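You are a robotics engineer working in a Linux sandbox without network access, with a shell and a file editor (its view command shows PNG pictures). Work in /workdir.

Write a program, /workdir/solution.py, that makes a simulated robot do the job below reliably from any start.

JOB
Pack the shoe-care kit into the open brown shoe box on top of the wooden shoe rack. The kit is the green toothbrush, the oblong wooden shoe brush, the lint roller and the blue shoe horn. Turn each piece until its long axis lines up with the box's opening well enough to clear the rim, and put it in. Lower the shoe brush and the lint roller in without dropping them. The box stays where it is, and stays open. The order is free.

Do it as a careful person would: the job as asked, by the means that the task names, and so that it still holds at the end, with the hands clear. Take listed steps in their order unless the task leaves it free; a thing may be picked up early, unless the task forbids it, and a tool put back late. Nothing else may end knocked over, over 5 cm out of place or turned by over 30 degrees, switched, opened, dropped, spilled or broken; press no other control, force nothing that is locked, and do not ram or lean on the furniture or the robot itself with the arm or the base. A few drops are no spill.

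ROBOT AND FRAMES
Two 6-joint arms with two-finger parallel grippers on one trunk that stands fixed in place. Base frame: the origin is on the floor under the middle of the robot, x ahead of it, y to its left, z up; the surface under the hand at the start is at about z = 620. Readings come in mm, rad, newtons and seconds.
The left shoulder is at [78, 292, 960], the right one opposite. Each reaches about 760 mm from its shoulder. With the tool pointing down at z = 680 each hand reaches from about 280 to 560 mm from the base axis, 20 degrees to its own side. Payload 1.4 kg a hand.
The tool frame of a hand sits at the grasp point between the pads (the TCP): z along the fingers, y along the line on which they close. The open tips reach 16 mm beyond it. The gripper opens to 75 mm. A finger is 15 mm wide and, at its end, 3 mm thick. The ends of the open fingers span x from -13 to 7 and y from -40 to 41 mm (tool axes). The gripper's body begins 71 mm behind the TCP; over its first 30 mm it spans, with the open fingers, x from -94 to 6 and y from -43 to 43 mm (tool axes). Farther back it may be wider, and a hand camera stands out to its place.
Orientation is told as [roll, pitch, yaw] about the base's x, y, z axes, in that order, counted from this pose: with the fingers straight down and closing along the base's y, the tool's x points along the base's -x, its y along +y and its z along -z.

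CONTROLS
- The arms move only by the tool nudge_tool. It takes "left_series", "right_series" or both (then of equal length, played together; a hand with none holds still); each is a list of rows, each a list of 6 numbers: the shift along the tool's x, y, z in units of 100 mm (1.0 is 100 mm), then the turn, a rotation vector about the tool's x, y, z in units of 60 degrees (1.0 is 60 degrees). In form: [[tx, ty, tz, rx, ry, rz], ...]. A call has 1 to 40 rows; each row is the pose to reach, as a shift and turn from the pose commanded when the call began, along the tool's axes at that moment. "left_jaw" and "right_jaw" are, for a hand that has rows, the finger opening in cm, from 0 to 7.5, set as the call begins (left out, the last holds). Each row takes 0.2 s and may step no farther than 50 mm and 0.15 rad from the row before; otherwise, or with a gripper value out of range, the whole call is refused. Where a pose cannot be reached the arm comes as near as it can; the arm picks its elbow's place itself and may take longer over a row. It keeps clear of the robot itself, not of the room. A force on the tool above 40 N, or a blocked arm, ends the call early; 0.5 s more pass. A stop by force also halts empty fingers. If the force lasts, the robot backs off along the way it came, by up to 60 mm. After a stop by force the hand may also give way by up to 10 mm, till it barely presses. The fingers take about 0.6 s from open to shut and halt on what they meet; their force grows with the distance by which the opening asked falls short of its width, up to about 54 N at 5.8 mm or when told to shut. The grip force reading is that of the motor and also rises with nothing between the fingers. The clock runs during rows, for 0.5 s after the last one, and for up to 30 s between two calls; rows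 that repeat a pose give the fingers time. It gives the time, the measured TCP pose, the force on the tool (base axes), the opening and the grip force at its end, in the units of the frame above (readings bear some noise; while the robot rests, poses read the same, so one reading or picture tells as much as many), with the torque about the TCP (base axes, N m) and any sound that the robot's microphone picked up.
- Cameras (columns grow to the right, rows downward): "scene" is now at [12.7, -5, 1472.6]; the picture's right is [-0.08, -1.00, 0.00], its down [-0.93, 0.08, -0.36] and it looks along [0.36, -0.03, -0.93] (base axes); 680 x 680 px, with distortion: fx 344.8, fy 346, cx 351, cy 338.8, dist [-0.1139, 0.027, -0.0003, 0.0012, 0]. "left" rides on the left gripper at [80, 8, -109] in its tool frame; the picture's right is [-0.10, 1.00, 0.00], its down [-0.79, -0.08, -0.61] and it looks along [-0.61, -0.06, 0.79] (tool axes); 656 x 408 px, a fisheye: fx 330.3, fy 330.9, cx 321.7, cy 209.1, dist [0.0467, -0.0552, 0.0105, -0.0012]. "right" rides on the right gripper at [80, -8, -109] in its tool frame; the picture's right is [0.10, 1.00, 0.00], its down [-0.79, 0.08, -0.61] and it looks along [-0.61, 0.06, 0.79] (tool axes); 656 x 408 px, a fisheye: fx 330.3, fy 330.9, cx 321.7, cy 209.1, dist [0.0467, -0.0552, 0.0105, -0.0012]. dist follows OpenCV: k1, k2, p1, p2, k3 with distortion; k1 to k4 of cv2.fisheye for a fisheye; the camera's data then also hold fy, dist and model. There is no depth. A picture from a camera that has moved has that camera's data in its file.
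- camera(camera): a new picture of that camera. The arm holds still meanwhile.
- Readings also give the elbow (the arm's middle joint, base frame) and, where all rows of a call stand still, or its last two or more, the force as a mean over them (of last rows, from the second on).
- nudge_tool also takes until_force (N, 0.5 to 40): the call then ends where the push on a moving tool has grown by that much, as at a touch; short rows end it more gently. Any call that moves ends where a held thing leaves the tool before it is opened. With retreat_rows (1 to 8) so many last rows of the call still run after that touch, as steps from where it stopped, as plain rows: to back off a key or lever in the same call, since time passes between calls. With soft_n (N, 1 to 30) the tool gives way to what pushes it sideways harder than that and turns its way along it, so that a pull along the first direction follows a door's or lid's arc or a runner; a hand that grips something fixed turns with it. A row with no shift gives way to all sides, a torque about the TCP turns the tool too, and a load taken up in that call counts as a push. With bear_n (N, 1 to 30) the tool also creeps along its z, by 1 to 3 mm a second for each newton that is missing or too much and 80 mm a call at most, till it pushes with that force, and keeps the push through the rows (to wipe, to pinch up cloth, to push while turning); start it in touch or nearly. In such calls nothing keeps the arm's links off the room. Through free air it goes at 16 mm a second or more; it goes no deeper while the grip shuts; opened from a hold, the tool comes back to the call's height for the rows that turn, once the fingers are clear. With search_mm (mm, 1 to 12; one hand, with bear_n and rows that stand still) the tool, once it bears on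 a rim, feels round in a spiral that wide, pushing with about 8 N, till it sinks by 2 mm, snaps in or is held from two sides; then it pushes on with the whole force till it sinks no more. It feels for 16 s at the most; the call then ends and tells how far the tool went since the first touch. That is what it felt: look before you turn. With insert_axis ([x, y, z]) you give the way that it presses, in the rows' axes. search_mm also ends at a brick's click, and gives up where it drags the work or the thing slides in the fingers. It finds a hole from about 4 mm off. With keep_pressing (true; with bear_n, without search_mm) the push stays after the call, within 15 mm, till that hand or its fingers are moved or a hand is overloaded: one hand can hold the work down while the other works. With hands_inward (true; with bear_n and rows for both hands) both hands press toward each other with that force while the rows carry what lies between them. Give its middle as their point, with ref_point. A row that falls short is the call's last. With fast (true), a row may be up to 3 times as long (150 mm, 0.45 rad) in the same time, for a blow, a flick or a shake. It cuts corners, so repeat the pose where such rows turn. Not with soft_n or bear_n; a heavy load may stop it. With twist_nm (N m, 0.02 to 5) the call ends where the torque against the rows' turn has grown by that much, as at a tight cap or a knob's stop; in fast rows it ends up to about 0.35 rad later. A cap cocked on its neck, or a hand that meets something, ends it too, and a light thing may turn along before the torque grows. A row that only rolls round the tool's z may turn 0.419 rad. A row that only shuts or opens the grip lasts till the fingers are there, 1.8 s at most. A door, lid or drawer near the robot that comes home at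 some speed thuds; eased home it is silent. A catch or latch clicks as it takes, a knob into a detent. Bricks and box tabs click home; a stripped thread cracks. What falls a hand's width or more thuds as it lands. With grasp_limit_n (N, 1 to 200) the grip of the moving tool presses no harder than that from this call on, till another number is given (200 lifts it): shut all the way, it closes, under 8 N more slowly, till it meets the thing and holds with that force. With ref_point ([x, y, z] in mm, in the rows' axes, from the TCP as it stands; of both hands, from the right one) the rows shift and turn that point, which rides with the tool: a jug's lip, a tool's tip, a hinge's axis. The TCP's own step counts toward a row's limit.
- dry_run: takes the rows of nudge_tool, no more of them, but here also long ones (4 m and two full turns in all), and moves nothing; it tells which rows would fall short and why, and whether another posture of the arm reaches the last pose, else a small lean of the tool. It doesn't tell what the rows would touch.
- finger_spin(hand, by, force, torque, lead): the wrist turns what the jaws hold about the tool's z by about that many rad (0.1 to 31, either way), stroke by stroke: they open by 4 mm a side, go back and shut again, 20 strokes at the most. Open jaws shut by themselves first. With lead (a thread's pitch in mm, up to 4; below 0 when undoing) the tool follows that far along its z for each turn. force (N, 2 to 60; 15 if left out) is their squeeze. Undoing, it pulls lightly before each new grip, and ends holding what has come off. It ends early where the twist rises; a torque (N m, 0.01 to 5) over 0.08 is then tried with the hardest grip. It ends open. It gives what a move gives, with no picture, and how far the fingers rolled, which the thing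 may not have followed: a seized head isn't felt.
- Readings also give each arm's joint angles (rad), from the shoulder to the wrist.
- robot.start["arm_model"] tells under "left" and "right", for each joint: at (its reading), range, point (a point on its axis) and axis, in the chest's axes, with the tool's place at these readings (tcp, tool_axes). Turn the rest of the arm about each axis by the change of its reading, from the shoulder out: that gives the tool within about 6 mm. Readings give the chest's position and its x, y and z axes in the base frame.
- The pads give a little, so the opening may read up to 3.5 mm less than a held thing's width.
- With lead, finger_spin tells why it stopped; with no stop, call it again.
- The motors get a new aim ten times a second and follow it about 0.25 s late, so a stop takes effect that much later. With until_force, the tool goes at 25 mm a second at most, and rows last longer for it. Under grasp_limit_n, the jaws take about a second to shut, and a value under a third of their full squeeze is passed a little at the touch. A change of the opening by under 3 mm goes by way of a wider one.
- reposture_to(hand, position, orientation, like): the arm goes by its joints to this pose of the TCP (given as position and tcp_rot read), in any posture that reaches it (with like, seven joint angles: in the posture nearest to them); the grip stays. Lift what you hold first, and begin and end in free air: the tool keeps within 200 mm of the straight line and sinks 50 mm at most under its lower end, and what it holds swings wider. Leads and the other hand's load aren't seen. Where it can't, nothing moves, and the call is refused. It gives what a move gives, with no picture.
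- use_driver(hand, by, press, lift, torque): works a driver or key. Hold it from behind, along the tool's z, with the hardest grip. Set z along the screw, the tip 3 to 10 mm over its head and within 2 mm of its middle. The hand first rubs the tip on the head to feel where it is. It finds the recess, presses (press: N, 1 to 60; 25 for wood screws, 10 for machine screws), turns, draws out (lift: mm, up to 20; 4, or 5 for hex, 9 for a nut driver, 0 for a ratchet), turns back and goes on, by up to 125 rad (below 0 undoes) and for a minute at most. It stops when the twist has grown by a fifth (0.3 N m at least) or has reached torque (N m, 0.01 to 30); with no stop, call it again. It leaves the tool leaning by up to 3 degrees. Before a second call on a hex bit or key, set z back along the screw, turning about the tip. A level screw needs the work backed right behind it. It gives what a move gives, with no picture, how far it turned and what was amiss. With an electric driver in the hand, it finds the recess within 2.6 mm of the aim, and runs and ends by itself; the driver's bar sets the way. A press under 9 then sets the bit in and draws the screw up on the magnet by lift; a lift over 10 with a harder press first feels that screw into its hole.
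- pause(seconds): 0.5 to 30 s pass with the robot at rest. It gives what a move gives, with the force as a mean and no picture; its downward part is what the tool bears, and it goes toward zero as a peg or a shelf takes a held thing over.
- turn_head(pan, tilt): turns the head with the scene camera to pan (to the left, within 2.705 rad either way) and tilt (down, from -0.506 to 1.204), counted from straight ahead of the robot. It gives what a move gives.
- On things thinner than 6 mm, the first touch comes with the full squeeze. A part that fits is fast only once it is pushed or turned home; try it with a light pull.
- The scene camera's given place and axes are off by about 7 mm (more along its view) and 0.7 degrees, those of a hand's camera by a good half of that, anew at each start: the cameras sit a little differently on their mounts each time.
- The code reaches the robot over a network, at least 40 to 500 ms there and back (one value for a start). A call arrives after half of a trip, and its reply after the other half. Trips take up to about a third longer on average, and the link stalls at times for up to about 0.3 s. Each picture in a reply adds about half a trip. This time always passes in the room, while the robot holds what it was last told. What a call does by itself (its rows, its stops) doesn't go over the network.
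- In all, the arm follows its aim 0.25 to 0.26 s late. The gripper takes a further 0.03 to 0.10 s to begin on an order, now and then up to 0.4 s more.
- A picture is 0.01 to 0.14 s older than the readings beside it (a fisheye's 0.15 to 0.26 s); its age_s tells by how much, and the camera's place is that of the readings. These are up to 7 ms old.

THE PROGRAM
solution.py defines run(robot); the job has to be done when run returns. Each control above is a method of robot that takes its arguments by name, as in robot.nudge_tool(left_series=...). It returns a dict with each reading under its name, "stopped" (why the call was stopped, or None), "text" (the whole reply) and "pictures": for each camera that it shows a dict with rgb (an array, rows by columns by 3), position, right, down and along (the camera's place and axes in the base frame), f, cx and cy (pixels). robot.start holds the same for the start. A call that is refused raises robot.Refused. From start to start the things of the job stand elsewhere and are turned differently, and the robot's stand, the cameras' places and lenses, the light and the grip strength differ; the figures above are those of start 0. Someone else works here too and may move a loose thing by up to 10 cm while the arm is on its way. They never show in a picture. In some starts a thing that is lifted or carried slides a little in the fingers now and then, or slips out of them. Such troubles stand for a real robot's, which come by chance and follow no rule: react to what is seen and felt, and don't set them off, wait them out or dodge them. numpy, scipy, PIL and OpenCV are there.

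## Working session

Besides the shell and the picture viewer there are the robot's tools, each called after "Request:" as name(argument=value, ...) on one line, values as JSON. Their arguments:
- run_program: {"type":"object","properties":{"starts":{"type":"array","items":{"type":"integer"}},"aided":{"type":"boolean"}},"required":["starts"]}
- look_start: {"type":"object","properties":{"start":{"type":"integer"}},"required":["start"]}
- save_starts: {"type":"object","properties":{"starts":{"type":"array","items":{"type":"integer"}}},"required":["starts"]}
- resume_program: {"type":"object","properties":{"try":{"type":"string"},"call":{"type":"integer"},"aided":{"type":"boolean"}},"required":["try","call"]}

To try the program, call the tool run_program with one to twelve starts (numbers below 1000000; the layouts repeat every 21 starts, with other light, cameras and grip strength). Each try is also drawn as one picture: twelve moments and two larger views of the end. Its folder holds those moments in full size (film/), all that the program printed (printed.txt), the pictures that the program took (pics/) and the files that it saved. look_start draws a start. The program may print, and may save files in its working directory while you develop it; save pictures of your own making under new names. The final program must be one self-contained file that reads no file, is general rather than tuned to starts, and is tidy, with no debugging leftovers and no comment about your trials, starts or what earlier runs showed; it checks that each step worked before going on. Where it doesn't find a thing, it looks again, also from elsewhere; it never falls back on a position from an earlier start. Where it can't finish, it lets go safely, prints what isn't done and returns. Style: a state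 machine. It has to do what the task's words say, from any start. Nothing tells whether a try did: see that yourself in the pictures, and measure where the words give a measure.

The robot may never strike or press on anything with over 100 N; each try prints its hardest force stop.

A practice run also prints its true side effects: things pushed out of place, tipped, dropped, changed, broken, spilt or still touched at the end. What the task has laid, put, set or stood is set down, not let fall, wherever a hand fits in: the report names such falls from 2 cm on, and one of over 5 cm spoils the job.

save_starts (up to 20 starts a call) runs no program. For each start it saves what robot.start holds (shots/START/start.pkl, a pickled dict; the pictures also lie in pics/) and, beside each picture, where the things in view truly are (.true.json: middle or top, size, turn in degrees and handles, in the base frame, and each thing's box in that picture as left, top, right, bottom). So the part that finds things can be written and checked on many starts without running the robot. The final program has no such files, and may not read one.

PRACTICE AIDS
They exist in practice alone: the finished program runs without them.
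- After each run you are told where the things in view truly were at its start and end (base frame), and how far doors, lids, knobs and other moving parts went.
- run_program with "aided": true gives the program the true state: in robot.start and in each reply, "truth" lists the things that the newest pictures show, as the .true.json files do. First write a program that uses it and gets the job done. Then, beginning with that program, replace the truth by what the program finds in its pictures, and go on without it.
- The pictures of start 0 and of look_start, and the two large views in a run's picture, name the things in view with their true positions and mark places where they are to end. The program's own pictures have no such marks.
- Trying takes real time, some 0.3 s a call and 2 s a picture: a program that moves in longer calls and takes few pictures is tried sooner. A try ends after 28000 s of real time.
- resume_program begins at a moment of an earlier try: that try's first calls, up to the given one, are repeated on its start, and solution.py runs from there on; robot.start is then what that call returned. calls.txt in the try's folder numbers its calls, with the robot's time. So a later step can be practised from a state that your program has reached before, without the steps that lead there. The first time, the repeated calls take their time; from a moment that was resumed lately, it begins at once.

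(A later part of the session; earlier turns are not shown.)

```bash
cd /workdir/dev && cat p2.py p3.py
```

```text
# ------------------------------------------------------------------------------------------ arms

FRICTION = np.array([0.17, 0.65, 0.4, 0.32, 0.32, 0.28]) * DEG     # a joint trails its command so far
TOUCH = 7.0                                 # a hand that is held back so far touches something


def stance_of(pose):
    """A tool pose as position, lean from the vertical (a level rotation vector) and spin."""
    axis = np.cross(-UP, pose[:3, 2])
    lean = unit(axis) * np.arctan2(np.linalg.norm(axis), -pose[2, 2])
    return np.r_[pose[:3, 3], lean[:2], heading(pose_of(turn=-lean) @ pose @ FINGERS_DOWN)]


def tool_pose(stances):
    stances = np.array(stances, float)
    lean, spin = stances[..., 3:] * [1, 1, 0], stances[..., 3:] * UP
    return pose_of(stances[..., :3], lean) @ pose_of(turn=spin) @ FINGERS_DOWN


def way_through(poses, step):
    """Tool poses from the first of these through the others, a row's step apart."""
    marks = np.array([stance_of(pose) for pose in poses])
    sides = np.diff(marks, axis=0)
    turns = np.linalg.norm(sides[:, 3:5], axis=1) + np.abs(sides[:, 5])
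    way = np.r_[0, np.cumsum(np.maximum(np.linalg.norm(sides[:, :3], axis=1) / step, turns / 0.12) + 1e-6)]
    rows = np.linspace(0, way[-1], int(way[-1]) + 2)[1:]
    return tool_pose(np.stack([np.interp(rows, way, column) for column in marks.T], axis=1))


def drawn_back(pose, distance):
    """The tool pose moved back along its fingers."""
    return shifted(pose, -distance * pose[..., :3, 2])


def raised(pose, height):
    """The pose lifted to this height, unless it is higher already."""
    return shifted(pose, np.multiply.outer(np.maximum(height - pose[..., 2, 3], 0), UP))


class Linkage:
    """An arm's inverse kinematics in closed form: a turret, three parallel joints and a wrist."""

    def __init__(self, model, chest):
        joints = [0, 1, 3, 4, 5, 6]
        turret, shoulder, elbow, knuckle, fifth, sixth = np.array(model["point"])[joints] + chest
        axis = unit(np.array(model["axis"][5]))
        wrist = fifth + axis * ((sixth - fifth) @ axis)
        self.limits = np.array(model["range"])[joints]
        self.turret = np.r_[turret[:2], shoulder[2]]
        self.lengths = np.linalg.norm(np.diff([self.turret, shoulder, elbow, knuckle, wrist], axis=0), axis=1)
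        self.kink = model["at"][3] - np.arccos(unit(elbow - shoulder) @ unit(knuckle - elbow))
        self.wrist = np.array(model["tool_axes"]) @ (wrist - chest - model["tcp"])

    def solve(self, poses):
        """For each tool pose: the reach left to spare, a point on each joint's axis, and the axes."""
        offset, upper, fore, link = self.lengths
        tool_x, tool_z = poses[..., :3, 0], poses[..., :3, 2]
        wrist = carry(poses, self.wrist[None])[..., 0, :]
        out = unit((wrist - self.turret) * [1, 1, 0])
        across = np.cross(UP, out)

        def dot(a, b):
            return (a * b).sum(axis=-1)

        def pointing(angle):
            return np.sin(angle)[..., None] * out + np.cos(angle)[..., None] * UP

        slope = np.arctan2(dot(tool_z, out), tool_z[..., 2]) % (2 * np.pi)
        shoulder, knuckle = self.turret + offset * out, wrist - link * pointing(slope)
        span = knuckle - shoulder
        bend = np.arccos(np.clip((dot(span, span) - upper ** 2 - fore ** 2) / (2 * upper * fore), -1, 1))
        dip = (np.arctan2(dot(span, out), span[..., 2])
               - np.arctan2(fore * np.sin(bend), upper + fore * np.cos(bend)))
        fifth = pointing(slope - np.pi / 2)
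        angles = np.stack([-np.arctan2(out[..., 1], out[..., 0]), dip, bend + self.kink,
                           slope - dip - bend - self.kink, np.arccos(-dot(tool_z, across)),
                           np.arctan2(dot(np.cross(fifth, tool_x), tool_z), -dot(fifth, tool_x))], axis=-1)
        room = np.minimum(angles - self.limits[:, 0], self.limits[:, 1] - angles).min(axis=-1)
        spare = np.minimum(upper + fore - np.linalg.norm(span, axis=-1), 200 * (room - 0.06))
        points = [self.turret + 0 * out, shoulder, shoulder + upper * pointing(dip), knuckle, wrist, wrist]
        axes = [0 * out - UP, across, across, across, fifth, -tool_z]
        return spare, np.stack(points, axis=-2), np.stack(axes, axis=-2)


class Arm:
    """One arm with its camera. Goals are true poses, which differ from the readings.

    That difference is estimated as an offset of each joint plus a twist, and kept up to date from
    the camera's pictures by a Kalman filter.
    """

    def __init__(self, robot, name):
        self.robot, self.name = robot, name
        self.side = 1 if name == "left" else -1
        self.linkage = Linkage(robot.start["arm_model"][name], np.array(robot.start["chest position"]))
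        self.take(robot.start)
        self.command = self.looked_from = self.reading
        self.trail = np.zeros(6)            # of each joint behind its command, by friction
        self.sag = np.zeros(6)              # the rest of the twist from the reading to the command
        self.mount = np.linalg.inv(self.reading) @ camera_pose(robot.start["pictures"][name])
        self.errors = np.zeros(12)
        self.doubt = np.diag(np.r_[np.array([0.7, 0.7, 0.9, 2, 2, 2]) * DEG, 7, 7, 3, [0.5 * DEG] * 3] ** 2)
        self.wood = None                    # the rack's tone to this camera, known once calibrated
        self.mounted = self.parked = False

    def take(self, reply):
        turn = Rotation.from_euler("xyz", reply[self.name + "_tcp_rot"]).as_rotvec()
        self.reading = pose_of(reply[self.name + "_position"], turn) @ FINGERS_DOWN
        self.opening = reply[self.name + "_width"]

    def joint_rates(self, pose):
        _, points, axes = self.linkage.solve(pose)
        return np.hstack([np.cross(axes, pose[:3, 3] - points), axes]).T

    def error_rates(self, pose):
        return np.hstack([self.joint_rates(pose), np.eye(6)])

    @property
    def pose(self):
        return twisted(self.reading, self.error_rates(self.reading) @ self.errors)

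    def solve(self, poses):
        """The linkage's solution for true tool poses."""
        spare, points, axes = self.linkage.solve(shifted(poses, -self.errors[6:9]))
        return spare, points + self.errors[6:9], axes

    def reading_for(self, goal):
        reading = goal
        for _ in range(2):
            reading = twisted(goal, -self.error_rates(reading) @ self.errors)
        return reading

    def sway(self):
        """The twists that span the doubt about the true pose, which grows as the arm moves."""
        moved = np.linalg.norm(twist_between(self.looked_from, self.reading) / ([150] * 3 + [0.7] * 3))
        self.doubt[6:, 6:] += np.diag(np.r_[[1.8] * 3, [0.45 * DEG] * 3] ** 2) * min(0.15 + moved, 1.5)
        self.looked_from = self.reading
        rates = self.error_rates(self.reading)
        return np.linalg.cholesky(rates @ self.doubt @ rates.T)

    def learn(self, sway, found, covariance):
        """Take in what a fit found for the camera, in units of the sway."""
        gain = self.doubt @ self.error_rates(self.reading).T @ np.linalg.inv(sway).T
        self.errors += gain @ found
        self.doubt -= gain @ (np.eye(6) - covariance) @ gain.T

    def follow(self, way):
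        """Command these poses row by row. Returns whether that went through without a stop."""
        self.parked = False
        for first in range(0, len(way), 30):
            poses = way[first:first + 30]
            rows = np.linalg.inv(self.command) @ poses
            turns = Rotation.from_matrix(rows[:, :3, :3]).as_rotvec()
            series = np.hstack([rows[:, :3, 3] / 100, turns / (60 * DEG)]).tolist()
            try:
                reply = self.robot.nudge_tool(**{self.name + "_series": series + series[-1:]})
            except self.robot.Refused:
                return False
            self.take(reply)
            if reply["stopped"]:
                self.command, self.trail, self.sag = self.reading, np.zeros(6), np.zeros(6)
                return False
            self.command = poses[-1]
        return True

    def steer(self, goals, step):
        """Follow a way through these true poses, leading each joint by as much as it will trail."""
        last, commands = self.reading, [self.command]
        for goal in way_through([self.pose, *goals], 8.0):
            reading = self.reading_for(goal)
            rates = self.joint_rates(reading)
            turns = np.linalg.pinv(rates) @ twist_between(last, reading)
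            self.trail = np.clip(self.trail + 3 * turns, -FRICTION, FRICTION)
            commands.append(twisted(reading, rates @ self.trail + self.sag))
            last = reading
        return self.follow(way_through(commands, step))

    def miss(self, goal):
        return np.linalg.norm(self.pose[:3, 3] - goal[:3, 3])

    def move(self, *goals, step=30.0, within=12.0):
        """Go through the goals in free air, and tell whether the last one was reached."""
        for _ in range(3):
            if not self.steer(goals, step) or self.miss(goals[-1]) > 30:
                return False
            self.sag = twist_between(self.reading, self.command) - self.joint_rates(self.reading) @ self.trail
            if self.miss(goals[-1]) < within:
                return True
            goals = goals[-1:]
        return self.miss(goals[-1]) < within + 5

    def feel_to(self, goal, stage=20.0):
        """Go straight to the goal in short stages, and tell whether nothing held the hand back."""
        ahead = unit(goal[:3, 3] - self.pose[:3, 3])
        for number, mark in enumerate(way_through([self.pose, goal], stage)):
            before = self.pose[:3, 3]
            if not self.steer([mark], 12.0):
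                return False
            behind, progress = (mark[:3, 3] - self.pose[:3, 3]) @ ahead, (self.pose[:3, 3] - before) @ ahead
            if behind > 2 * TOUCH or (number > 0 and behind > TOUCH and progress < 0.5 * stage):
                return False
        return True

    def touch_down(self, goal):
        """Sink towards the goal and beyond till the hand touches. Returns its height over the goal."""
        self.feel_to(shifted(goal, -20 * UP), 5.0)
        return self.pose[2, 3] - goal[2, 3]

    def ease_off(self):
        """Stop pressing on what the hand touches."""
        self.trail = np.zeros(6)
        self.follow(way_through([self.command, twisted(self.reading, self.sag)], 10.0))

    def set_jaw(self, opening):
        jaw = {self.name + "_jaw": float(np.clip(opening / 10, 0, 7.5))}
        self.take(self.robot.nudge_tool(**{self.name + "_series": [[0.0] * 6] * 2}, **jaw))

    def picture(self):
        return self.robot.camera(camera=self.name)["pictures"][self.name]

    def fit_mount(self):
        """Find the camera's true place on the hand from the open fingers, unless that is done."""
        if not self.mounted:
            mount, score = fitted_mount(self.picture(), self.mount, self.opening)
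            self.mounted = score > 0.7
            if self.mounted:
                self.mount = mount


# ----------------------------------------------------------------------------------------- scene

@dataclass(eq=False)
class Piece:
    """A piece of the kit: how it may be gripped, and what is known of it."""
    shape: Shape
    bulk: list                              # balls that fill it, each as x and radius
    grips: tuple                            # first, best and last x at which to grip it
    widths: list                            # its width there, each as x and width
    roll_limit: float                       # how far the hand may lean across it
    tip_height: float                       # of the fingertips over the surface, 0 for a flat piece
    lies: tuple = (0,)                      # quarter turns about its length in which it may lie
    mimicry: float = 0.0                    # support that the bare cardboard may lend its outline
    pose: np.ndarray = None
    packed: bool = False
    tries: int = 0

    def __post_init__(self):
        stations, radii = np.array(self.bulk, float).T
        self.centres, self.radii = np.outer(stations, [1, 0, 0]), radii
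        self.middle = np.average(self.centres, axis=0, weights=radii ** 2)[None]
        self.name, self.tall = self.shape.name, self.tip_height > 0

    def width(self, stations):
        return np.interp(stations, *np.array(self.widths).T)


def kit():
    """The pieces in the order of packing: the flat ones first, since the others may rest on them."""
    return [
        Piece(HORN, [(-74, 23), (-52, 24), (-28, 22), (-4, 19), (20, 17), (42, 14), (64, 12), (85, 10)],
              (-65, -30, 30), [(-60, 49), (-30, 45), (0, 38), (40, 29)], 16 * DEG, 0),
        Piece(TOOTHBRUSH, [(x, 7) for x in range(-88, 89, 16)],
              (-65, -30, 15), [(-35, 14.5), (0, 11), (50, 7)], 20 * DEG, 0),
        Piece(ROLLER, [(-96, 14), (-72, 15), (-48, 14), (-24, 12), (0, 14), (30, 26), (59, 26), (88, 26)],
              (-85, -45, -25), [(-70, 29), (-48, 28), (-20, 23)], 45 * DEG, 11),
        Piece(BRUSH, [(x, 25) for x in (-57, -34, -11, 11, 34, 57)],
              (-35, 0, 35), [(0, 50)], 16 * DEG, 16, (0, 1, 2, 3), 0.27)]


def beyond(frame, half, points):
    """How far points lie outside a level rectangle; negative inside it."""
    gaps = np.abs(local(frame, points)[..., :2]) - half
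    return np.linalg.norm(np.maximum(gaps, 0), axis=-1) + np.minimum(gaps.max(axis=-1), 0)


class Scene:
    """Where the rack, the box and the pieces are, kept up to date from the pictures."""

    def __init__(self):
        self.rack = self.box = None
        self.pieces = kit()

    def find_box(self, view):
        view.box = None
        guesses = likely_poses(view, BOX, np.eye(4), TOP, (self.rack, RACK_HALF - 50), 6,
                               np.arange(0, 180, 5) * DEG)
        seen = best_of(sighting(view, BOX, guess, flat_play(8, 3 * DEG)) for guess in guesses)
        if seen.score > 0.52:
            self.box = seen.pose
        view.box = self.box
        return self.box is seen.pose

    def head_view(self, picture):
        """The scene camera's picture, set against the rack and the box; None if they aren't found."""
        view = View(picture, camera_pose(picture))
        ahead = pose_of([450, 0, TOP])
        wood = view.wood_tone(ahead)
        if wood is None:
            return None
        view.set_cues(wood)
        if self.rack is None:
            guesses = likely_poses(view, RACK, np.eye(4), TOP, (ahead, [150, 150]), 3,
                                   np.arange(-6, 7, 3) * DEG)
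            seen = best_of(sighting(view, RACK, guess, flat_play(15, 2 * DEG), True) for guess in guesses)
            self.rack = seen.pose
            if seen.score < 0.4 or not self.find_box(view):
                self.rack = None
                return None
            rack_play = flat_play(15, 0.7 * DEG)
        else:
            rack_play = flat_play(0, 0)
            fit(view, [(RACK, self.rack, rack_play)], HEAD_SWAY, view.pose[:3, 3], wide=True)
            if not self.find_box(view):
                return None
        view.set_cues(view.wood_tone(self.rack))
        bodies = [(RACK, self.rack, rack_play), (BOX, self.box, flat_play(10, 2 * DEG))]
        (self.rack, self.box), _, _ = fit(view, bodies, HEAD_SWAY, view.pose[:3, 3])
        view.box = self.box
        return view

    def hand_view(self, arm, held=None):
        """A new picture of the arm's camera, set against the rack and the box, which calibrates the arm.

        With held, a piece and its pose in the tool frame, that piece is left out of the fit.
        The view's `sure` tells whether the rack and the box showed where they should.
        """
        view = masked_view(arm.picture(), arm.mount, arm.opening)
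        view.pose, view.box = arm.pose @ arm.mount, self.box
        first = arm.wood is None
        wood = view.wood_tone(self.rack) if first else arm.wood
        if wood is None:
            return view
        view.set_cues(wood)
        clear = view.without(held[0].shape.placed(arm.pose @ held[1]), 10) if held else copy.copy(view)
        sway, start, pivot = arm.sway(), view.pose, arm.pose[:3, 3]
        rack = (RACK, self.rack, flat_play(0, 0))

        def borne_out(shape, pose):
            score, shown = support(clear, shape, pose)
            return score > 0.42 or (shown < 0.15 and not first)

        for _ in range(2):
            clear.pose, clear.box = start, self.box
            (_, box), found, covariance = fit(clear, [rack, (BOX, self.box, flat_play(2, 0.5 * DEG))],
                                              sway, pivot, wide=True)
            if borne_out(BOX, box):
                view.sure = borne_out(RACK, self.rack) or support(clear, BOX, box)[1] > 0.5
                break
            clear.pose = start
            fit(clear, [rack], sway, pivot, wide=True)
            if not self.find_box(clear):
                break
        if view.sure:
            arm.learn(sway, found, covariance)
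            view.pose = arm.pose @ arm.mount
            view.box = self.box = box
            if first:
                arm.wood = view.wood_tone(self.rack)
        return view

    def in_box(self, piece, pose):
        return beyond(self.box, BOX_HALF, carry(pose, piece.centres)).max() < 0

    def plausible(self, piece, pose):
        """Whether the piece could lie so: on the rack, and not through a wall of the box."""
        gaps = beyond(self.box, BOX_HALF, carry(pose, piece.centres))
        return ((gaps.min() > 0 or gaps.max() < 0) and (np.abs(gaps) - piece.radii).min() > -9
                and beyond(self.rack, RACK_HALF, carry(pose, piece.middle))[0] < 6)

    def uncluttered(self, view, piece):
        """The view without the box and the other pieces, whose edges could pass for this one's."""
        others = [other for other in self.pieces if other is not piece and other.pose is not None]
        return view.without(sum((other.shape.placed(other.pose) for other in others), BOX.placed(self.box)), 1)

    def track(self, view, piece):
        """Whether the piece shows about where it is thought to be; its pose is then updated."""
        if not view.cues:
            return False
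        inside = self.in_box(piece, piece.pose)
        view = view if inside else self.uncluttered(view, piece)
        twists = play([7, 7, 5 * inside], [0, 0, 4 * DEG])
        best = sighting(view, piece.shape, piece.pose, twists, expected=True)
        best.score += 0.04
        for slide in (-80, -60, -40, -20, 20, 40, 60, 80):
            seen = sighting(view, piece.shape, best.pose @ pose_of([slide, 0, 0]), twists)
            if seen.score > best.score and seen.shown > 0.7 * best.shown and self.plausible(piece, seen.pose):
                best = seen
        if best.score - inside * piece.mimicry > LIKELY and self.plausible(piece, best.pose):
            piece.pose = best.pose
        return piece.pose is best.pose

    def search(self, view, piece, inside=False):
        """The best sighting of the piece anywhere on the rack, or else in the box."""
        best = Sighting()
        if not view.cues:
            return best
        view = view if inside else self.uncluttered(view, piece)
        surface, region = (FLOOR + 4, (self.box, BOX_HALF - 10)) if inside else (TOP, (self.rack, RACK_HALF))
        twists = play([7, 7, 5 * inside], [0, 0, 4 * DEG])
        for quarters in piece.lies:
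            guesses = likely_poses(view, piece.shape, pose_of(turn=[quarters * np.pi / 2, 0, 0]),
                                   surface, region, 14)
            for guess in guesses:
                seen = sighting(view, piece.shape, guess, twists)
                seen.score -= 0.06 * bool(quarters)
                if self.plausible(piece, seen.pose) and self.in_box(piece, seen.pose) == inside:
                    best = best_of([best, seen])
            if best.score > 0.75:
                break
        return best

    def held_pose(self, view, piece, tool, held):
        """The pose in the tool frame at which the picture shows the held piece; None if it doesn't."""
        if not view.cues:
            return None
        view.cues["block"] = view.cues["brown"]         # the hand's shadow may make it very dark
        twists = play([10, 1.5, 4], [0, 6 * DEG, 1.5 * DEG], tool[:3, :3])

        def merit(seen):
            change = np.abs(twist_between(held, np.linalg.inv(tool) @ seen.pose))
            return seen.score - 0.002 * change[0] - 0.2 * change[4]

        for slips in ([(0, 0), (-20, 0), (20, 0), (0, -0.3), (0, 0.3), (-40, 0), (40, 0)],
                      itertools.product((-25, 0, 25), (-1.2, -0.9, -0.6, 0.6, 0.9, 1.2))):
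            guesses = [tool @ pose_of([slide, 0, 0], [0, droop, 0]) @ held for slide, droop in slips]
            best = max((sighting(view, piece.shape, guess, twists, True) for guess in guesses), key=merit)
            if best.score > LIKELY:
                return np.linalg.inv(tool) @ best.pose
        return None
```

```bash
cd /workdir/dev && cat p4.py
```

```text
# -------------------------------------------------------------------------------------- planning

FINGER_LEVELS = [(15, 3, (-4, 6)), (2, 5, (-14, 6)), (-13, 7, (-24, 5)), (-26, 12, (-48, -22, 2)),
                 (-39, 18, (-68, -34, 0)), (-56, 27, (-88, -60, -32, -4))]     # z, thickness, x
FINGER_BALLS = np.array([[x, side * thickness / 2, z, thickness / 2]
                         for z, thickness, xs in FINGER_LEVELS for x in xs for side in (-1, 1)])
BODY_BALLS = np.array([[x, y, -83, 16] for x in (-86, -60, -33, -7) for y in (-32, 32)]
                      + [[-84, 0, -103, 14], [-44, 0, -120, 33], [-44, 0, -155, 35], [20, 0, -135, 16],
                         [55, 0, -135, 16]], float)
CAMERA_BALLS = np.array([[86, 0, -117, 23], [86, 16, -117, 23]], float)
SAFE_HEIGHT = RIM + 55                      # of an empty hand that passes over the box
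STANDOFF = 45.0                             # the hand closes in on a grip from so far back
SLACK, WITHDRAWAL = 14.0, 16.0              # to let go, it opens so much and draws back so far


def finger_balls(poses, opening):
    """Centres and radii of balls that cover the fingers, for each tool pose."""
    spread = np.multiply.outer(np.asarray(opening) / 2, np.sign(FINGER_BALLS[:, :3]) * [0, 1, 0])
    return carry(poses, FINGER_BALLS[:, :3] + spread), FINGER_BALLS[:, 3]


def hand_balls(arm, poses, opening):
    """For each tool pose, the reach left to spare and balls that cover the hand and the wrist motor."""
    spare, points, axes = arm.solve(poses)
    wrist, axis, across = points[:, 4, None], axes[:, 4, None], axes[:, 3, None]
    angles = np.arange(8)[:, None] * np.pi / 4
    motor = wrist + 101 * axis + 36 * (np.cos(angles) * across + np.sin(angles) * np.cross(axis, across))
    body = np.vstack([BODY_BALLS, CAMERA_BALLS * [1, arm.side, 1, 1]])
    centres, radii = finger_balls(poses, opening)
    return spare, (np.concatenate([centres, carry(poses, body[:, :3]), motor], axis=1),
                   np.r_[radii, body[:, 3], np.zeros(8)])


def piece_balls(piece, poses):
    return carry(poses, piece.centres), piece.radii


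def room_gap(scene, balls):
    """The gap to the wall behind the rack, to what stands beside the rack, and to the robot's front."""
    centres, radii = balls
    x, y, z = np.moveaxis(local(scene.rack, centres), -1, 0)
    beside = np.maximum(RACK_HALF[1] + 150 - np.abs(y), z - 200)
    return (np.minimum.reduce([RACK_HALF[0] + 10 - x, beside, centres[..., 0] - 140]) - radii).min(axis=-1)


def box_gap(scene, balls, inside=False):
    """The gap to the box, for balls that are to stay outside it, or else within its opening."""
    centres, radii = balls
    level = -beyond(scene.box, BOX_HALF - CARD, centres) if inside else beyond(scene.box, BOX_HALF, centres)
    height = centres[..., 2] - RIM
    gaps = np.hypot(np.maximum(level, 0), np.maximum(height, 0)) + np.minimum(np.maximum(level, height), 0)
    return (gaps - radii).min(axis=-1)


def gap_between(balls, others, dimensions=3):
    """The gap to a set of fixed balls, in space or as seen from above."""
    mine, theirs = balls[0][..., :dimensions], others[0][:, :dimensions]
    squares = (mine ** 2).sum(axis=-1)[..., None] - 2 * mine @ theirs.T + (theirs ** 2).sum(axis=-1)
    return (np.sqrt(np.abs(squares)) - balls[1][:, None] - others[1]).min(axis=(-1, -2))


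def strain(value, good, bad):
    """0 for a good value, 1 for the worst that will do, and more beyond that."""
    return np.maximum((good - value) / (good - bad), 0)


def total(strains):
    return sum(each ** 2 + 10 * np.maximum(each - 1, 0) for each in strains)


def minimise(cost, low, high, start=None):
    """The cheapest parameters within these bounds that an evolving swarm finds, or those near a start."""
    draws = np.random.default_rng(0)
    trials = draws.uniform(low, high, (1500, len(low))) if start is None else start[None]
    for spread in (0.2, 0.14, 0.1, 0.07, 0.05, 0.03, 0.02, 0.01)[0 if start is None else 4:]:
        best = trials[np.argsort(cost(trials))[:20]]
        changes = draws.standard_normal((400, len(low))) * (draws.random((400, len(low))) < 0.5)
        children = best[draws.integers(len(best), size=400)] + spread * (high - low) * changes
        trials = np.vstack([best, np.clip(children, low, high)])
    return trials[cost(trials).argmin()]


def leaning(spin, roll, pitch):
    """Tool poses at the origin that are spun about the vertical, then leant across and along."""
    outer = np.multiply.outer
    return (pose_of(turn=outer(spin, UP)) @ pose_of(turn=outer(roll, [1, 0, 0]))
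            @ pose_of(turn=outer(pitch, [0, 1, 0])) @ FINGERS_DOWN)


class Plan:
    """How one arm grips a piece and where it lays it in the box.

    A grip is the x along the piece, the hand's roll and pitch, and the room beside each finger. A
    spot is the piece's x and y in the box, its turn from the box's length, the hand's roll and the
    piece's slope. With a lane of 1 or -1, the piece keeps to that half of the box.
    """

    SPOT_RANGE = np.array([70, 75, 30 * DEG, 42 * DEG, 9 * DEG])

    def __init__(self, scene, arm, piece, lane, flip, end):
        self.scene, self.arm, self.piece = scene, arm, piece
        self.lane, self.flip, self.end = lane, flip, end
        self.grip = self.spot = self.held = None
        self.cost = self.strain = np.inf

    def grip_poses(self, grips):
        """The tool poses of these grips, their openings, and the piece's poses in the tool frame."""
        piece = self.piece
        station, roll, pitch, room = grips.T
        width = piece.width(station)
        centre = carry(piece.pose, np.outer(station, [1, 0, 0]))
        centre[:, 2] = TOP + (piece.tip_height + 14 if piece.tall else 5)

        def tool(roll):
            poses = shifted(leaning(heading(piece.pose) + self.flip * np.pi, roll, pitch), centre)
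            if piece.tall:
                return drawn_back(poses, 2)
            tips = (width / 2 + 2) * np.abs(np.sin(roll)) + 5 * np.abs(np.sin(pitch))
            return drawn_back(poses, 16 - ((5 - tips) / -poses[:, 2, 2])[:, None])

        return tool(roll), np.minimum(width + 2 * room, 75), np.linalg.inv(tool(0 * roll)) @ piece.pose

    def grip_strains(self, grips):
        scene, piece = self.scene, self.piece
        station, roll, pitch, room = grips.T
        poses, opening, held = self.grip_poses(grips)
        strains = [strain(room, 12, 4), np.abs(roll) / piece.roll_limit, np.abs(pitch) / (45 * DEG),
                   np.abs(station - piece.grips[1]) / 80]
        near = drawn_back(poses, STANDOFF)
        spares, rooms, boxes = [], [], []
        for each in (poses, near, raised(near, SAFE_HEIGHT)):
            spare, balls = hand_balls(self.arm, each, opening)
            spares.append(spare)
            rooms.append(room_gap(scene, balls))
            boxes.append(box_gap(scene, balls))
        strains += [strain(np.min(spares, axis=0), 40, 8), strain(np.min(rooms, axis=0), 30, 6),
                    strain(np.min(boxes, axis=0), 22, 3)]
        for other in scene.pieces:
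            if other is not piece and other.pose is not None and not other.packed:
                centres, radii = piece_balls(other, other.pose)
                if np.linalg.norm(centres - piece.pose[:3, 3], axis=1).min() < 200:
                    gaps = [gap_between(finger_balls(drawn_back(poses, back), opening), (centres, radii))
                            for back in (0, STANDOFF / 2)]
                    strains.append(strain(np.min(gaps, axis=0), 10, -4))
        thick = piece.radii > piece.width(piece.grips[1]) / 2 + 8
        if thick.any():
            head = carry(piece.pose, piece.centres[thick]), piece.radii[thick]
            strains.append(strain(gap_between(finger_balls(poses, piece.width(station)), head), 14, 2))
        return strains, held, piece.width(station)

    def spot_poses(self, spots, held):
        """The tool's poses and the piece's when it is set down at these spots."""
        along, across, turn, roll, slope = spots.T
        level = np.arctan(held[..., 2, 0] / held[..., 0, 0])
        poses = leaning(heading(self.scene.box) + self.end * np.pi + turn, roll, level + slope)
        lying = poses @ held
        lowest = np.minimum((lying[:, 2, :3] @ self.piece.shape.points.T).min(axis=1) + lying[:, 2, 3],
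                            16 * poses[:, 2, 2] - self.piece.width(self.piece.grips[1]) / 2 * np.abs(poses[:, 2, 1]))
        shift = carry(self.scene.box, np.stack([along, across, 0 * along], axis=1)) - lying[:, :3, 3]
        shift[:, 2] = FLOOR - lowest
        return shifted(poses, shift), shifted(lying, shift)

    def spot_strains(self, spots, held, width):
        scene, piece = self.scene, self.piece
        poses, lying = self.spot_poses(spots, held)
        body = piece_balls(piece, lying)
        fall = lying[:, 2, 3] - FLOOR + piece.shape.points[:, 2].min()
        strains = [strain(box_gap(scene, body, inside=True), 24, 6), strain(fall, 3, 16),
                   np.abs(spots[:, 4]) / (12 * DEG), np.abs(spots[:, 3]) / (70 * DEG)]
        if len(piece.lies) > 1:
            strains.append(np.abs(lying[:, 2, 1:3]).min(axis=1) / np.sin(32 * DEG))
        spares, rooms, boxes = [], [], []
        for each in (poses, drawn_back(poses, WITHDRAWAL), shifted(poses, (RIM + 40 - FLOOR) * UP)):
            spare, balls = hand_balls(self.arm, each, width + SLACK)
            spares.append(spare)
            rooms.append(room_gap(scene, balls))
            boxes.append(box_gap(scene, balls, inside=True))
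        strains += [strain(np.min(spares, axis=0), 40, 8), strain(np.min(rooms, axis=0), 30, 6),
                    strain(np.min(boxes, axis=0), 20, 4)]
        across = local(scene.box, body[0])[..., 1]
        if self.lane:
            strains.append(strain((self.lane * across - piece.radii).min(axis=1), 8, -16))
        if not piece.tall:
            strains.append(0.45 * ramp(np.abs(across).mean(axis=1), 70, 0))
        for other in scene.pieces:
            if other.packed and other is not piece:
                theirs = piece_balls(other, other.pose)
                gap = gap_between(body, theirs, 2)
                if other.tall:
                    strains += [strain(gap, 12, -3),
                                strain(gap_between(finger_balls(poses, width + SLACK), theirs), 6, -4)]
                else:
                    strains.append(0.6 * ramp(gap, 6, -45))
        return strains

    def optimise(self):
        """Settle grip and spot together, or only the spot once the piece is held. Returns the plan."""
        if self.held is not None:
            def strains(spots):
                return self.spot_strains(spots, self.held, self.arm.opening)
            found = self.spot = minimise(lambda trials: total(strains(trials)),
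                                         -self.SPOT_RANGE, self.SPOT_RANGE, self.spot)
        else:
            def strains(trials):
                first, held, width = self.grip_strains(trials[:, :4])
                return first + self.spot_strains(trials[:, 4:], held, width)
            lean = np.array([1.3 * self.piece.roll_limit, 40 * DEG])
            found = minimise(lambda trials: total(strains(trials)),
                             np.r_[self.piece.grips[0], -lean, 4, -self.SPOT_RANGE],
                             np.r_[self.piece.grips[2], lean, 13, self.SPOT_RANGE],
                             None if self.grip is None else np.r_[self.grip, self.spot])
            self.grip, self.spot = found[:4], found[4:]
        result = strains(found[None])
        self.cost, self.strain = total(result)[0], np.max(result)
        return self

    @property
    def grip_pose(self):
        return self.grip_poses(self.grip[None])[0][0]

    @property
    def grip_opening(self):
        return self.grip_poses(self.grip[None])[1][0]

    @property
    def spot_pose(self):
        return self.spot_poses(self.spot[None], self.held)[0][0]


def cheapest(plans):
    return min(plans, key=lambda plan: plan.cost)


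def plan_in_lane(scene, arms, piece, lane):
    """The best plan of the arm on the piece's side, or of either arm if that one is hard put to it."""
    plans = []
    for arm in sorted(arms, key=lambda arm: -arm.side * piece.pose[1, 3]):
        plans += [Plan(scene, arm, piece, lane, flip, end).optimise() for flip in (0, 1) for end in (0, 1)]
        if cheapest(plans).strain < 0.9:
            break
    return cheapest(plans)


def plan_for(scene, arms, piece):
    """The best plan for the piece. The first tall piece leaves the second the lane that suits both."""
    rivals = [other for other in scene.pieces if other.tall and not other.packed and other is not piece]
    if not (piece.tall and rivals):
        return plan_in_lane(scene, arms, piece, 0)

    def joint_cost(plan):
        return plan.cost + sum(plan_in_lane(scene, arms, rival, -plan.lane).cost
                               for rival in rivals if rival.pose is not None)

    return min((plan_in_lane(scene, arms, piece, lane) for lane in (-1, 1)), key=joint_cost)


def way_strains(scene, arm, way, held=None):
    """The strains along a way outside the box. A held (piece, pose) should also stay over the rack."""
    spare, balls = hand_balls(arm, way, arm.opening)
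    strains = [strain(spare, 12, -12)]
    for each in [balls] + ([piece_balls(held[0], way @ held[1])] if held else []):
        strains += [strain(room_gap(scene, each), 35, 2), strain(box_gap(scene, each), 25, 2)]
    if held:
        middle = carry(way @ held[1], held[0].middle)[:, 0]
        strains.append(0.7 * ramp(beyond(scene.rack, RACK_HALF, middle), -60, 10))
    return strains


def route(scene, arm, goal, held=None):
    """Poses that lead to the goal clear of the room and the box: straight, or drawn in and up."""
    start = arm.pose
    options = [(0.0, [goal])]
    for back, up in itertools.product((0, 35, 70, 120), (0, 40)):
        vias = [shifted(pose, [-back, 0, up]) for pose in (start, goal)]
        middle = tool_pose((stance_of(vias[0]) + stance_of(vias[1])) / 2)
        options += [((back + up) / 600, [middle, goal]), ((back + up) / 400, vias + [goal])]

    def cost(option):
        costs = total(way_strains(scene, arm, way_through([start] + option[1], 12.0), held))
        return option[0] + costs.max() + costs.mean()

    return min(options, key=cost)[1]
```

```bash
cd /workdir/dev && cat p5.py wrap.py inject.py build.sh ed.py
```

```text
# --------------------------------------------------------------------------------- state machine

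class State(enum.Enum):
    SURVEY = enum.auto()        # find the rack, the box and the pieces; calibrate the hands
    CHOOSE = enum.auto()        # choose the next piece and plan for it
    SEARCH = enum.auto()        # look everywhere for a piece whose place isn't known
    APPROACH = enum.auto()      # go over the piece and look
    DESCEND = enum.auto()       # bring the open fingers round it
    GRIP = enum.auto()
    LIFT = enum.auto()
    CARRY = enum.auto()         # turn it along the box, over its spot
    LOWER = enum.auto()         # lower it till it touches
    RELEASE = enum.auto()
    CONFIRM = enum.auto()       # see that it lies in the box
    PUT_BACK = enum.auto()      # set a held piece down where it came from
    BACK_OFF = enum.auto()      # open the hand and take it up out of the way
    INSPECT = enum.auto()       # take the hands away and look the job over
    DONE = enum.auto()


HEAD_POSES = [(0.0, 1.1), (0.0, 1.2), (0.25, 1.05), (-0.25, 1.05)]     # pan and tilt
MOST_TRIES = 8                              # for each piece


def displacement(piece, before, after):
    return np.linalg.norm(carry(after, piece.centres) - carry(before, piece.centres), axis=1).max()


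class Packer:
    """The job's states. Each is a method that does its step, checks it and names the next state."""

    def __init__(self, robot):
        self.robot, self.scene = robot, Scene()
        self.arms = [Arm(robot, "left"), Arm(robot, "right")]
        self.piece = self.plan = self.origin = None
        self.lowerings = 0

    def run(self):
        state = State.SURVEY
        while state is not State.DONE:
            state = getattr(self, state.name.lower())()
        left_out = [piece.name for piece in self.scene.pieces if not piece.packed]
        print("Not packed: " + ", ".join(left_out) + "." if left_out else "The kit is packed.")

    # ---- moves and looks that several states share

    @property
    def arm(self):
        return self.plan.arm

    @property
    def load(self):
        return None if self.plan.held is None else (self.piece, self.plan.held)

    def travel(self, arm, goal, load=None):
        for other in self.arms:
            if other is not arm:
                self.park(other)
        return arm.move(*route(self.scene, arm, goal, load), step=22.0 if load else 32.0)

    def park(self, arm):
        if not arm.parked:
            goal = tool_pose([280, arm.side * 410, 960, 0, 0, 0])
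            way = [goal] if self.scene.rack is None else route(self.scene, arm, goal)
            arm.parked = arm.move(*way, step=40.0) or arm.move(goal)

    def head_views(self):
        for arm in self.arms:
            self.park(arm)
        for pan, tilt in HEAD_POSES:
            self.robot.turn_head(pan=pan, tilt=tilt)
            view = self.scene.head_view(self.robot.camera(camera="scene")["pictures"]["scene"])
            if view is not None:
                yield view

    def side_views(self, arm):
        """Views of the arm's half of the rack, from one lookout after another."""
        x, y, _ = self.scene.rack[:3, 3]
        for back, out, height, spin in [(125, 230, 950, 0), (60, 260, 890, -1.2), (90, 200, 900, 0.4)]:
            if self.travel(arm, tool_pose([x - back, y + arm.side * out, height, 0, 0, arm.side * spin])):
                view = self.scene.hand_view(arm)
                if view.sure:
                    yield view

    def box_views(self, arm):
        """Views into the box, from one lookout after another."""
        x, y, _ = self.scene.box[:3, 3]
        for spin in (0.0, -1.3):
            stance = [min(x - 20, 410), y + arm.side * 30, 850, -arm.side * 0.1, -0.1, arm.side * spin]
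            if self.travel(arm, tool_pose(stance)):
                yield self.scene.hand_view(arm)

    def still_there(self, shaded=False):
        """Look whether the piece lies where the plan has it, and follow it if it is a little off.

        A piece shaded by the hand counts as there unless it shows somewhere else.
        """
        piece, before = self.piece, self.piece.pose
        view = self.scene.hand_view(self.arm)
        if not self.scene.track(view, piece):
            seen = self.scene.search(view, piece)
            piece.pose = seen.pose if seen.score > CERTAIN else before if shaded else None
        return piece.pose is not None and displacement(piece, before, piece.pose) < 20

    def holding(self):
        return self.arm.opening > 0.45 * self.piece.width(self.plan.grip[0])

    def look_at_load(self):
        """Look where the box is and how the piece sits in the fingers, which it may slide in."""
        view = self.scene.hand_view(self.arm, self.load)
        held = self.scene.held_pose(view, self.piece, self.arm.pose, self.plan.held)
        if held is not None:
            self.plan.held = held

    def over(self, pose):
        """The tool pose raised until the held piece is well over the rim."""
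        lowest = carry(pose @ self.plan.held, self.piece.shape.points)[:, 2].min()
        return shifted(pose, max(RIM + 40 - lowest, 0) * UP)

    def lost_hold(self):
        print(f"The {self.piece.name} has slipped out of the fingers.")
        self.piece.pose = self.plan.held = None
        return State.BACK_OFF

    def let_go(self, surface):
        """Open the fingers round the piece, which rests on this surface, and take the hand away."""
        arm = self.arm
        arm.ease_off()
        self.piece.pose = self.piece.shape.lying(arm.pose @ self.plan.held, surface)
        self.plan.held = None
        arm.set_jaw(arm.opening + SLACK)
        arm.move(drawn_back(arm.pose, WITHDRAWAL), step=8.0)
        return arm.move(raised(arm.pose, SAFE_HEIGHT + 10), step=20.0)

    # ---- the states

    def survey(self):
        scene = self.scene
        view = next(self.head_views(), None)
        if view is None:
            print("The shoe rack and the box aren't to be seen.")
            return State.DONE
        for piece in scene.pieces:
            seen = scene.search(view, piece)
            piece.pose = seen.pose if seen.score > LIKELY else None
        for arm in self.arms:
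            arm.fit_mount()
            view = next(self.side_views(arm), None)
            if view is None:
                continue
            arm.fit_mount()
            for piece in scene.pieces:
                if piece.pose is not None and arm.side * (piece.pose - scene.box)[1, 3] > 0:
                    if not scene.track(view, piece):
                        piece.pose = None
        return State.CHOOSE

    def choose(self):
        arms = [arm for arm in self.arms if arm.wood is not None]
        waiting = [piece for piece in self.scene.pieces if not piece.packed and piece.tries < MOST_TRIES]
        if not (arms and waiting):
            return State.INSPECT
        plans = []
        for self.piece in waiting:
            if self.piece.pose is None:
                return State.SEARCH
        for piece in waiting:
            plans.append(plan_for(self.scene, arms, piece))
            if plans[-1].strain < 1:
                break
        self.plan = min(plans, key=lambda plan: plan.strain)
        self.piece = self.plan.piece
        if self.plan.strain > 1.5:
            print("There is no safe way to pack: " + ", ".join(piece.name for piece in waiting) + ".")
            return State.INSPECT
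        self.piece.tries += 1
        return State.APPROACH

    def search(self):
        scene, piece = self.scene, self.piece
        arms = [arm for arm in self.arms if arm.wood is not None]
        arms.sort(key=lambda arm: arm.parked)
        views = [itertools.islice(self.head_views(), 1)]
        for arm in arms:
            views += [self.side_views(arm), self.box_views(arm)]
        best = Sighting()
        for view in itertools.chain(*views):
            best = best_of([best, scene.search(view, piece)])
            if best.score > CERTAIN:
                break
            inside = scene.search(view, piece, inside=True)
            if inside.score > LIKELY:
                best = inside
                break
        piece.tries += 1
        if best.score > LIKELY:
            piece.pose, piece.packed = best.pose, scene.in_box(piece, best.pose)
        else:
            print(f"The {piece.name} isn't to be found.")
            piece.tries = MOST_TRIES
        return State.CHOOSE

    def approach(self):
        arm, plan = self.arm, self.plan
        arm.set_jaw(75)
        if not self.travel(arm, raised(drawn_back(plan.grip_pose, STANDOFF), SAFE_HEIGHT)):
            return State.BACK_OFF
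        limit = max(plan.strain, 1) + 0.2
        if not self.still_there() or plan.optimise().strain > limit:
            return State.CHOOSE
        return State.DESCEND

    def descend(self):
        arm, plan = self.arm, self.plan
        near = drawn_back(plan.grip_pose, STANDOFF)
        arm.set_jaw(plan.grip_opening)
        if not (arm.move(raised(near, SAFE_HEIGHT), within=5.0) and arm.feel_to(near) and self.still_there()):
            return State.BACK_OFF
        goal = plan.grip_pose
        if not (arm.move(drawn_back(goal, STANDOFF - 5), within=4.0)
                and arm.feel_to(drawn_back(goal, 0 if self.piece.tall else 10), 12.0)
                and self.still_there(shaded=True)):
            return State.BACK_OFF
        goal = plan.grip_pose
        along, across, _ = np.abs(local(goal, arm.pose[:3, 3]))
        if across > plan.grip[3] + 3 or along > 20:
            return State.BACK_OFF
        if not self.piece.tall and arm.touch_down(goal) > 7:
            return State.BACK_OFF
        return State.GRIP

    def grip(self):
        arm, plan = self.arm, self.plan
        arm.set_jaw(0)
        width = self.piece.width(plan.grip[0])
        if not 0.6 * width < arm.opening < width + 9:
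            return State.BACK_OFF
        slide = local(self.piece.pose, arm.pose[:3, 3])[0] - local(self.piece.pose, plan.grip_pose[:3, 3])[0]
        plan.held = plan.grip_poses(plan.grip[None])[2][0] @ pose_of([-slide, 0, 0])
        plan.spot, self.origin, self.lowerings = None, arm.pose, 0
        return State.LIFT

    def lift(self):
        arm, top = self.arm, self.over(self.origin)
        asides = [np.zeros(3)] + [20 * np.array([np.cos(a), np.sin(a), 0]) for a in np.arange(8) * np.pi / 4]

        def cost(aside):
            way = way_through([self.origin, shifted(top, aside)], 12.0)
            return total(way_strains(self.scene, arm, way, self.load)).mean() + 0.02 * aside.any()

        lifted = arm.move(shifted(top, min(asides, key=cost)), step=14.0)
        if not self.holding():
            return self.lost_hold()
        if not lifted:
            return State.PUT_BACK
        self.look_at_load()
        return State.CARRY

    def carry(self):
        arm, plan = self.arm, self.plan
        self.lowerings += 1
        if self.lowerings > 4 or plan.optimise().strain > 1.5:
            return State.PUT_BACK
        arrived = self.travel(arm, self.over(plan.spot_pose), self.load)
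        if not self.holding():
            return self.lost_hold()
        self.look_at_load()
        if arrived and plan.optimise().strain <= 1.5:
            return State.LOWER
        plan.spot = None
        return State.CARRY

    def lower(self):
        arm, plan = self.arm, self.plan
        down = arm.move(self.over(plan.spot_pose), within=5.0) and arm.feel_to(shifted(plan.spot_pose, 50 * UP))
        if down and self.holding():
            self.look_at_load()
            down = (plan.optimise().strain <= 1.5
                    and arm.move(shifted(plan.spot_pose, 42 * UP), step=10.0, within=5.0)
                    and arm.feel_to(shifted(plan.spot_pose, 22 * UP), 11.0)
                    and arm.touch_down(plan.spot_pose) < 24)
        if not self.holding():
            return self.lost_hold()
        if down:
            return State.RELEASE
        arm.move(self.over(arm.pose), step=14.0)
        if not self.holding():
            return self.lost_hold()
        self.look_at_load()
        return State.CARRY

    def release(self):
        return State.CONFIRM if self.let_go(FLOOR + 3) else State.BACK_OFF

    def confirm(self):
        scene, piece = self.scene, self.piece
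        self.arm.set_jaw(75)
        view = scene.hand_view(self.arm)
        if not scene.track(view, piece):
            seen = scene.search(view, piece, inside=True)
            piece.pose = seen.pose if seen.score > LIKELY else None
        piece.packed = piece.pose is not None and scene.in_box(piece, piece.pose)
        return State.CHOOSE

    def put_back(self):
        arm = self.arm
        if arm.pose[2, 3] > RIM:
            self.travel(arm, self.over(self.origin), self.load)
        if arm.feel_to(shifted(self.origin, 15 * UP)):
            arm.touch_down(self.origin)
        self.let_go(TOP)
        return State.CHOOSE

    def back_off(self):
        arm = self.arm
        if arm.pose[2, 3] < SAFE_HEIGHT - 15:
            arm.set_jaw(max(arm.opening, self.piece.width(self.plan.grip[0]) + SLACK))
            arm.move(drawn_back(arm.pose, WITHDRAWAL), step=8.0)
            arm.move(raised(arm.pose, SAFE_HEIGHT + 10), step=20.0)
        arm.set_jaw(75)
        if self.piece.pose is not None:
            self.still_there()
        if self.piece.pose is not None:
            self.piece.packed = self.scene.in_box(self.piece, self.piece.pose)
        return State.CHOOSE

    def inspect(self):
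        view = next(self.head_views(), None)
        for piece in self.scene.pieces:
            if view is not None and piece.packed:
                seen = self.scene.search(view, piece)
                if seen.score > CERTAIN + 0.06:
                    piece.pose, piece.packed = seen.pose, False
                    return State.CHOOSE
        return State.DONE


def run(robot):
    Packer(robot).run()


# ======================================================================= DEV ONLY
import pickle as _pk, traceback as _tb, time as _time, builtins as _b
np.set_printoptions(suppress=True, linewidth=200, precision=1)
_LOG=[]; _TXT=[]; _T={}; _P=[None]; _N=[0]; _VIEWS=[]; _NOW=[0]
def _say(*a, loud=False):
    line=' '.join(str(x) for x in a); _TXT.append('[%d t%.0f] '%(_N[0],_NOW[0])+line)
    if loud: _b.print(line)
def print(*a): _say(*a,loud=True)
class _Proxy:
    def __init__(s,r):
        s._r=r; s.start=r.start; s.Refused=r.Refused; _LOG.append(('start',r.start))
    def __getattr__(s,n):
        f=getattr(s._r,n)
        def g(**k):
            r=f(**k); _N[0]+=1; _NOW[0]=r.get('t',_NOW[0])
            for t in r.get('truth',[]): _T[t['name']]=t
            _LOG.append(('cam' if n=='camera' else n,r))
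            if r.get('stopped'): _say('   STOP',r['stopped'][:150],[r[h+'_wrist_force'] for h in('left','right')])
            return r
        return g
def _v(p): 
    s=stance_of(p); return np.r_[s[:3],np.degrees(s[3:])].round().astype(int)
def _pp(p): return None if p is None else np.r_[p[:3,3],np.degrees(heading(p))].round().astype(int)
def _tr(name):
    t=_T.get(name)
    return '' if t is None else 'truth %s %s tilt %s'%(t['centre'],t.get('yaw',0)+(90 if name=='shoe horn' else 0),t.get('tilt'))
def _wrap(cls,name,after):
    f=getattr(cls,name)
    def g(self,*a,**k):
        r=f(self,*a,**k); after(self,r,*a,**k); return r
    setattr(cls,name,g)
_wrap(Arm,'move',lambda s,r,*g,**k:_say('  move',s.name[0],len(g),_v(g[-1]),'ok' if r else 'FAIL','err',s.pose[:3,3]-g[-1][:3,3],'sag',s.sag[:3],'w',s.opening))
_wrap(Arm,'feel_to',lambda s,r,g,*a:_say('  feel',_v(g),'ok' if r else 'TOUCH','err',s.pose[:3,3]-g[:3,3],'w',s.opening))
_wrap(Arm,'touch_down',lambda s,r,g:_say('  touch',_v(g),'height %.1f'%r,'err',s.pose[:3,3]-g[:3,3],'press %.1f'%(s.reading[2,3]+s.sag[2]+(s.joint_rates(s.reading)@s.trail)[2]-s.command[2,3]),'w',s.opening))
_MOVES=[]
_f0=Arm.follow
def _fo(s,way,**k):
    c0,r0=s.command,s.reading; r=_f0(s,way,**k); rep=_LOG[-1][1]
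    _MOVES.append(dict(n=_N[0],arm=s.name,ok=r,c0=c0,r0=r0,way=way,c1=s.command,r1=s.reading,q=rep[s.name+'_joint angles'],w=s.opening,k=k,true=s.pose,trail=s.trail,sag=s.sag)); return r
Arm.follow=_fo
_wrap(Arm,'set_jaw',lambda s,r,o:_say('  jaw %.0f ->'%o,s.opening))
_wrap(Arm,'learn',lambda s,r,sw,f,c:_say('  learn',(sw@f)[:3],np.degrees((sw@f)[3:])))
def _hv(s,v,arm,held=None):
    _VIEWS.append(dict(n=_N[0],pose=v.pose,rack=s.rack,box=s.box,wood=arm.wood,mount=arm.mount,opening=arm.opening,items={},truth=dict(_T),reading=arm.reading,tool=arm.pose))
    if v.cues: _say('  view',arm.name[0],'sure' if v.sure else 'UNSURE','rack %.2f/%.2f'%support(v,RACK,s.rack),'box %.2f/%.2f'%support(v,BOX,s.box),_pp(s.box),_tr('shoe box'))
_wrap(Scene,'hand_view',_hv)
def _sv(s,v,pic):
    if v is None: return _say('  head view FAILED')
    _VIEWS.append(dict(n=_N[0],pose=v.pose,rack=s.rack,box=s.box,wood=v.wood_tone(s.rack),items={}))
    _say('  head rack',_pp(s.rack),'%.2f'%support(v,RACK,s.rack)[0],'box',_pp(s.box),'%.2f'%support(v,BOX,s.box)[0],_tr('shoe box'))
_wrap(Scene,'head_view',_sv)
def _tk(s,r,v,p):
    _VIEWS[-1]['items'][p.name]=p.pose
    _say('  track',p.name,bool(r),_pp(p.pose),'%.2f/%.2f'%support(v,p.shape,p.pose),_tr(p.name))
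_wrap(Scene,'track',_tk)
def _se(s,r,v,p,inside=False):
    if r.pose is not None: _VIEWS[-1]['items'][p.name+'?'*(1+inside)]=r.pose
    _say('  search',p.name,'inside' if inside else '',_pp(r.pose),'%.2f/%.2f'%(r.score,r.shown),_tr(p.name))
_wrap(Scene,'search',_se)
def _hp(s,r,v,p,tool,held):
    q=held if r is None else r; _VIEWS[-1]['items'][p.name]=tool@q; d=twist_between(held,q)
    _say('  held',p.name,'NONE' if r is None else '','change',d[:3],np.degrees(d[3:]),'%.2f/%.2f'%support(v,p.shape,tool@q),_pp(tool@q),_tr(p.name))
_wrap(Scene,'held_pose',_hp)
def _pl(pl):
    g,sp=pl.grip,pl.spot
    return '%s %s lane %d strain %.2f grip %s spot %s'%(pl.piece.name,pl.arm.name[0],pl.lane,pl.strain,np.r_[g[0],np.degrees(g[1:3]),g[3]].round(),None if sp is None else np.r_[sp[:2],np.degrees(sp[2:])].round())
_SEQ=[]
def _state(name):
    f=getattr(Packer,name)
    def g(s):
        _say(name.upper(),_pl(s.plan) if name in('approach','descend','lower','release') else '')
        r=f(s); _SEQ.append((name[:4] if name!='approach' else '|'+s.piece.name[-5:])); return r
    setattr(Packer,name,g)
for _s in State:
    if _s is not State.DONE: _state(_s.name.lower())
_run=run
def run(robot):
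    t0=_time.time()
    try: _run(_Proxy(robot))
    except Exception: print(_tb.format_exc()[-1500:])
    print(' '.join(_SEQ).replace('desc grip lift carr lowe rele conf choo','OK'),'calls',_N[0],'t',_NOW[0],'real %.0f'%(_time.time()-t0))
    open('trace.txt','w').write('\n'.join(_TXT)+'\n')
    _pk.dump(_LOG,open('log.pkl','wb')); _pk.dump(_VIEWS,open('views.pkl','wb')); _pk.dump(_MOVES,open('moves.pkl','wb'))

# ---- DEV ONLY: own slips, to exercise the recovery
_INJ={}
def _mark(name):
    f=getattr(Packer,name)
    def g(s):
        _INJ['state']=name; _INJ['packer']=s
        r=f(s); _INJ['state']=None; return r
    setattr(Packer,name,g)
for _n in('lift','carry','lower'): _mark(_n)
_f1=Arm.follow
def _inj(s,way):
    if 'plan' not in _INJ:
        rng=np.random.default_rng(int(abs(s.robot.start['left_position'][0]*1000+s.robot.start['right_position'][1]*77+s.robot.start['pictures']['scene']['f']*1000)))
        _INJ['plan']={n:(rng.choice(['lift','lift','carry','carry','lower']),rng.uniform(.15,.95),'drop' if n in('shoe horn','toothbrush') else rng.choice(['drop','weak'])) for n in rng.choice(['shoe horn','toothbrush','lint roller','shoe brush'],2,replace=False)}
        print('INJECT',{str(k):(str(v[0]),round(v[1],2),str(v[2])) for k,v in _INJ['plan'].items()})
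    st=_INJ.get('state'); pk=_INJ.get('packer')
    if st and pk.arm is s and pk.piece.name in _INJ['plan'] and _INJ['plan'][pk.piece.name][0]==st and (len(way)>3 or st=='lower'):
        _,frac,mode=_INJ['plan'].pop(pk.piece.name); k=max(1,int(len(way)*frac))
        _f1(s,way[:k]); z={s.name+'_series':[[0.0]*6]*3}
        _say('  INJECTED',mode,_v(s.pose))
        if mode=='drop':
            s.robot.nudge_tool(**z,**{s.name+'_jaw':min(7.5,s.opening/10+.6)})
            s.take(s.robot.nudge_tool(**z,**{s.name+'_jaw':0.0}))
            s.command, s.trail, s.sag = s.reading, np.zeros(6), np.zeros(6)
            return False
        s.robot.nudge_tool(**z,grasp_limit_n=1,**{s.name+'_jaw':0.0})
        s.take(s.robot.nudge_tool(**z,grasp_limit_n=200,**{s.name+'_jaw':0.0}))
        return _f1(s,way[k:]) if k<len(way) else True
    return _f1(s,way)
Arm.follow=_inj
#!/bin/sh
cd /workdir/dev; cat p1.py p2.py p3.py p4.py p5.py > sol.py
if [ "$1" = final ]; then cp sol.py ../solution.py; elif [ "$1" = inject ]; then cat sol.py wrap.py inject.py > ../solution.py; else cat sol.py wrap.py > ../solution.py; fi
python -c "import ast;ast.parse(open('/workdir/solution.py').read())"; wc -l ../solution.py
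def sub(f,a,b):
    s=open(f).read(); assert s.count(a)==1,(f,a,s.count(a)); open(f,'w').write(s.replace(a,b))
def between(f,a,b,new):
    s=open(f).read(); i=s.index(a); j=s.index(b,i) if b else len(s); open(f,'w').write(s[:i]+new+s[j:])
```

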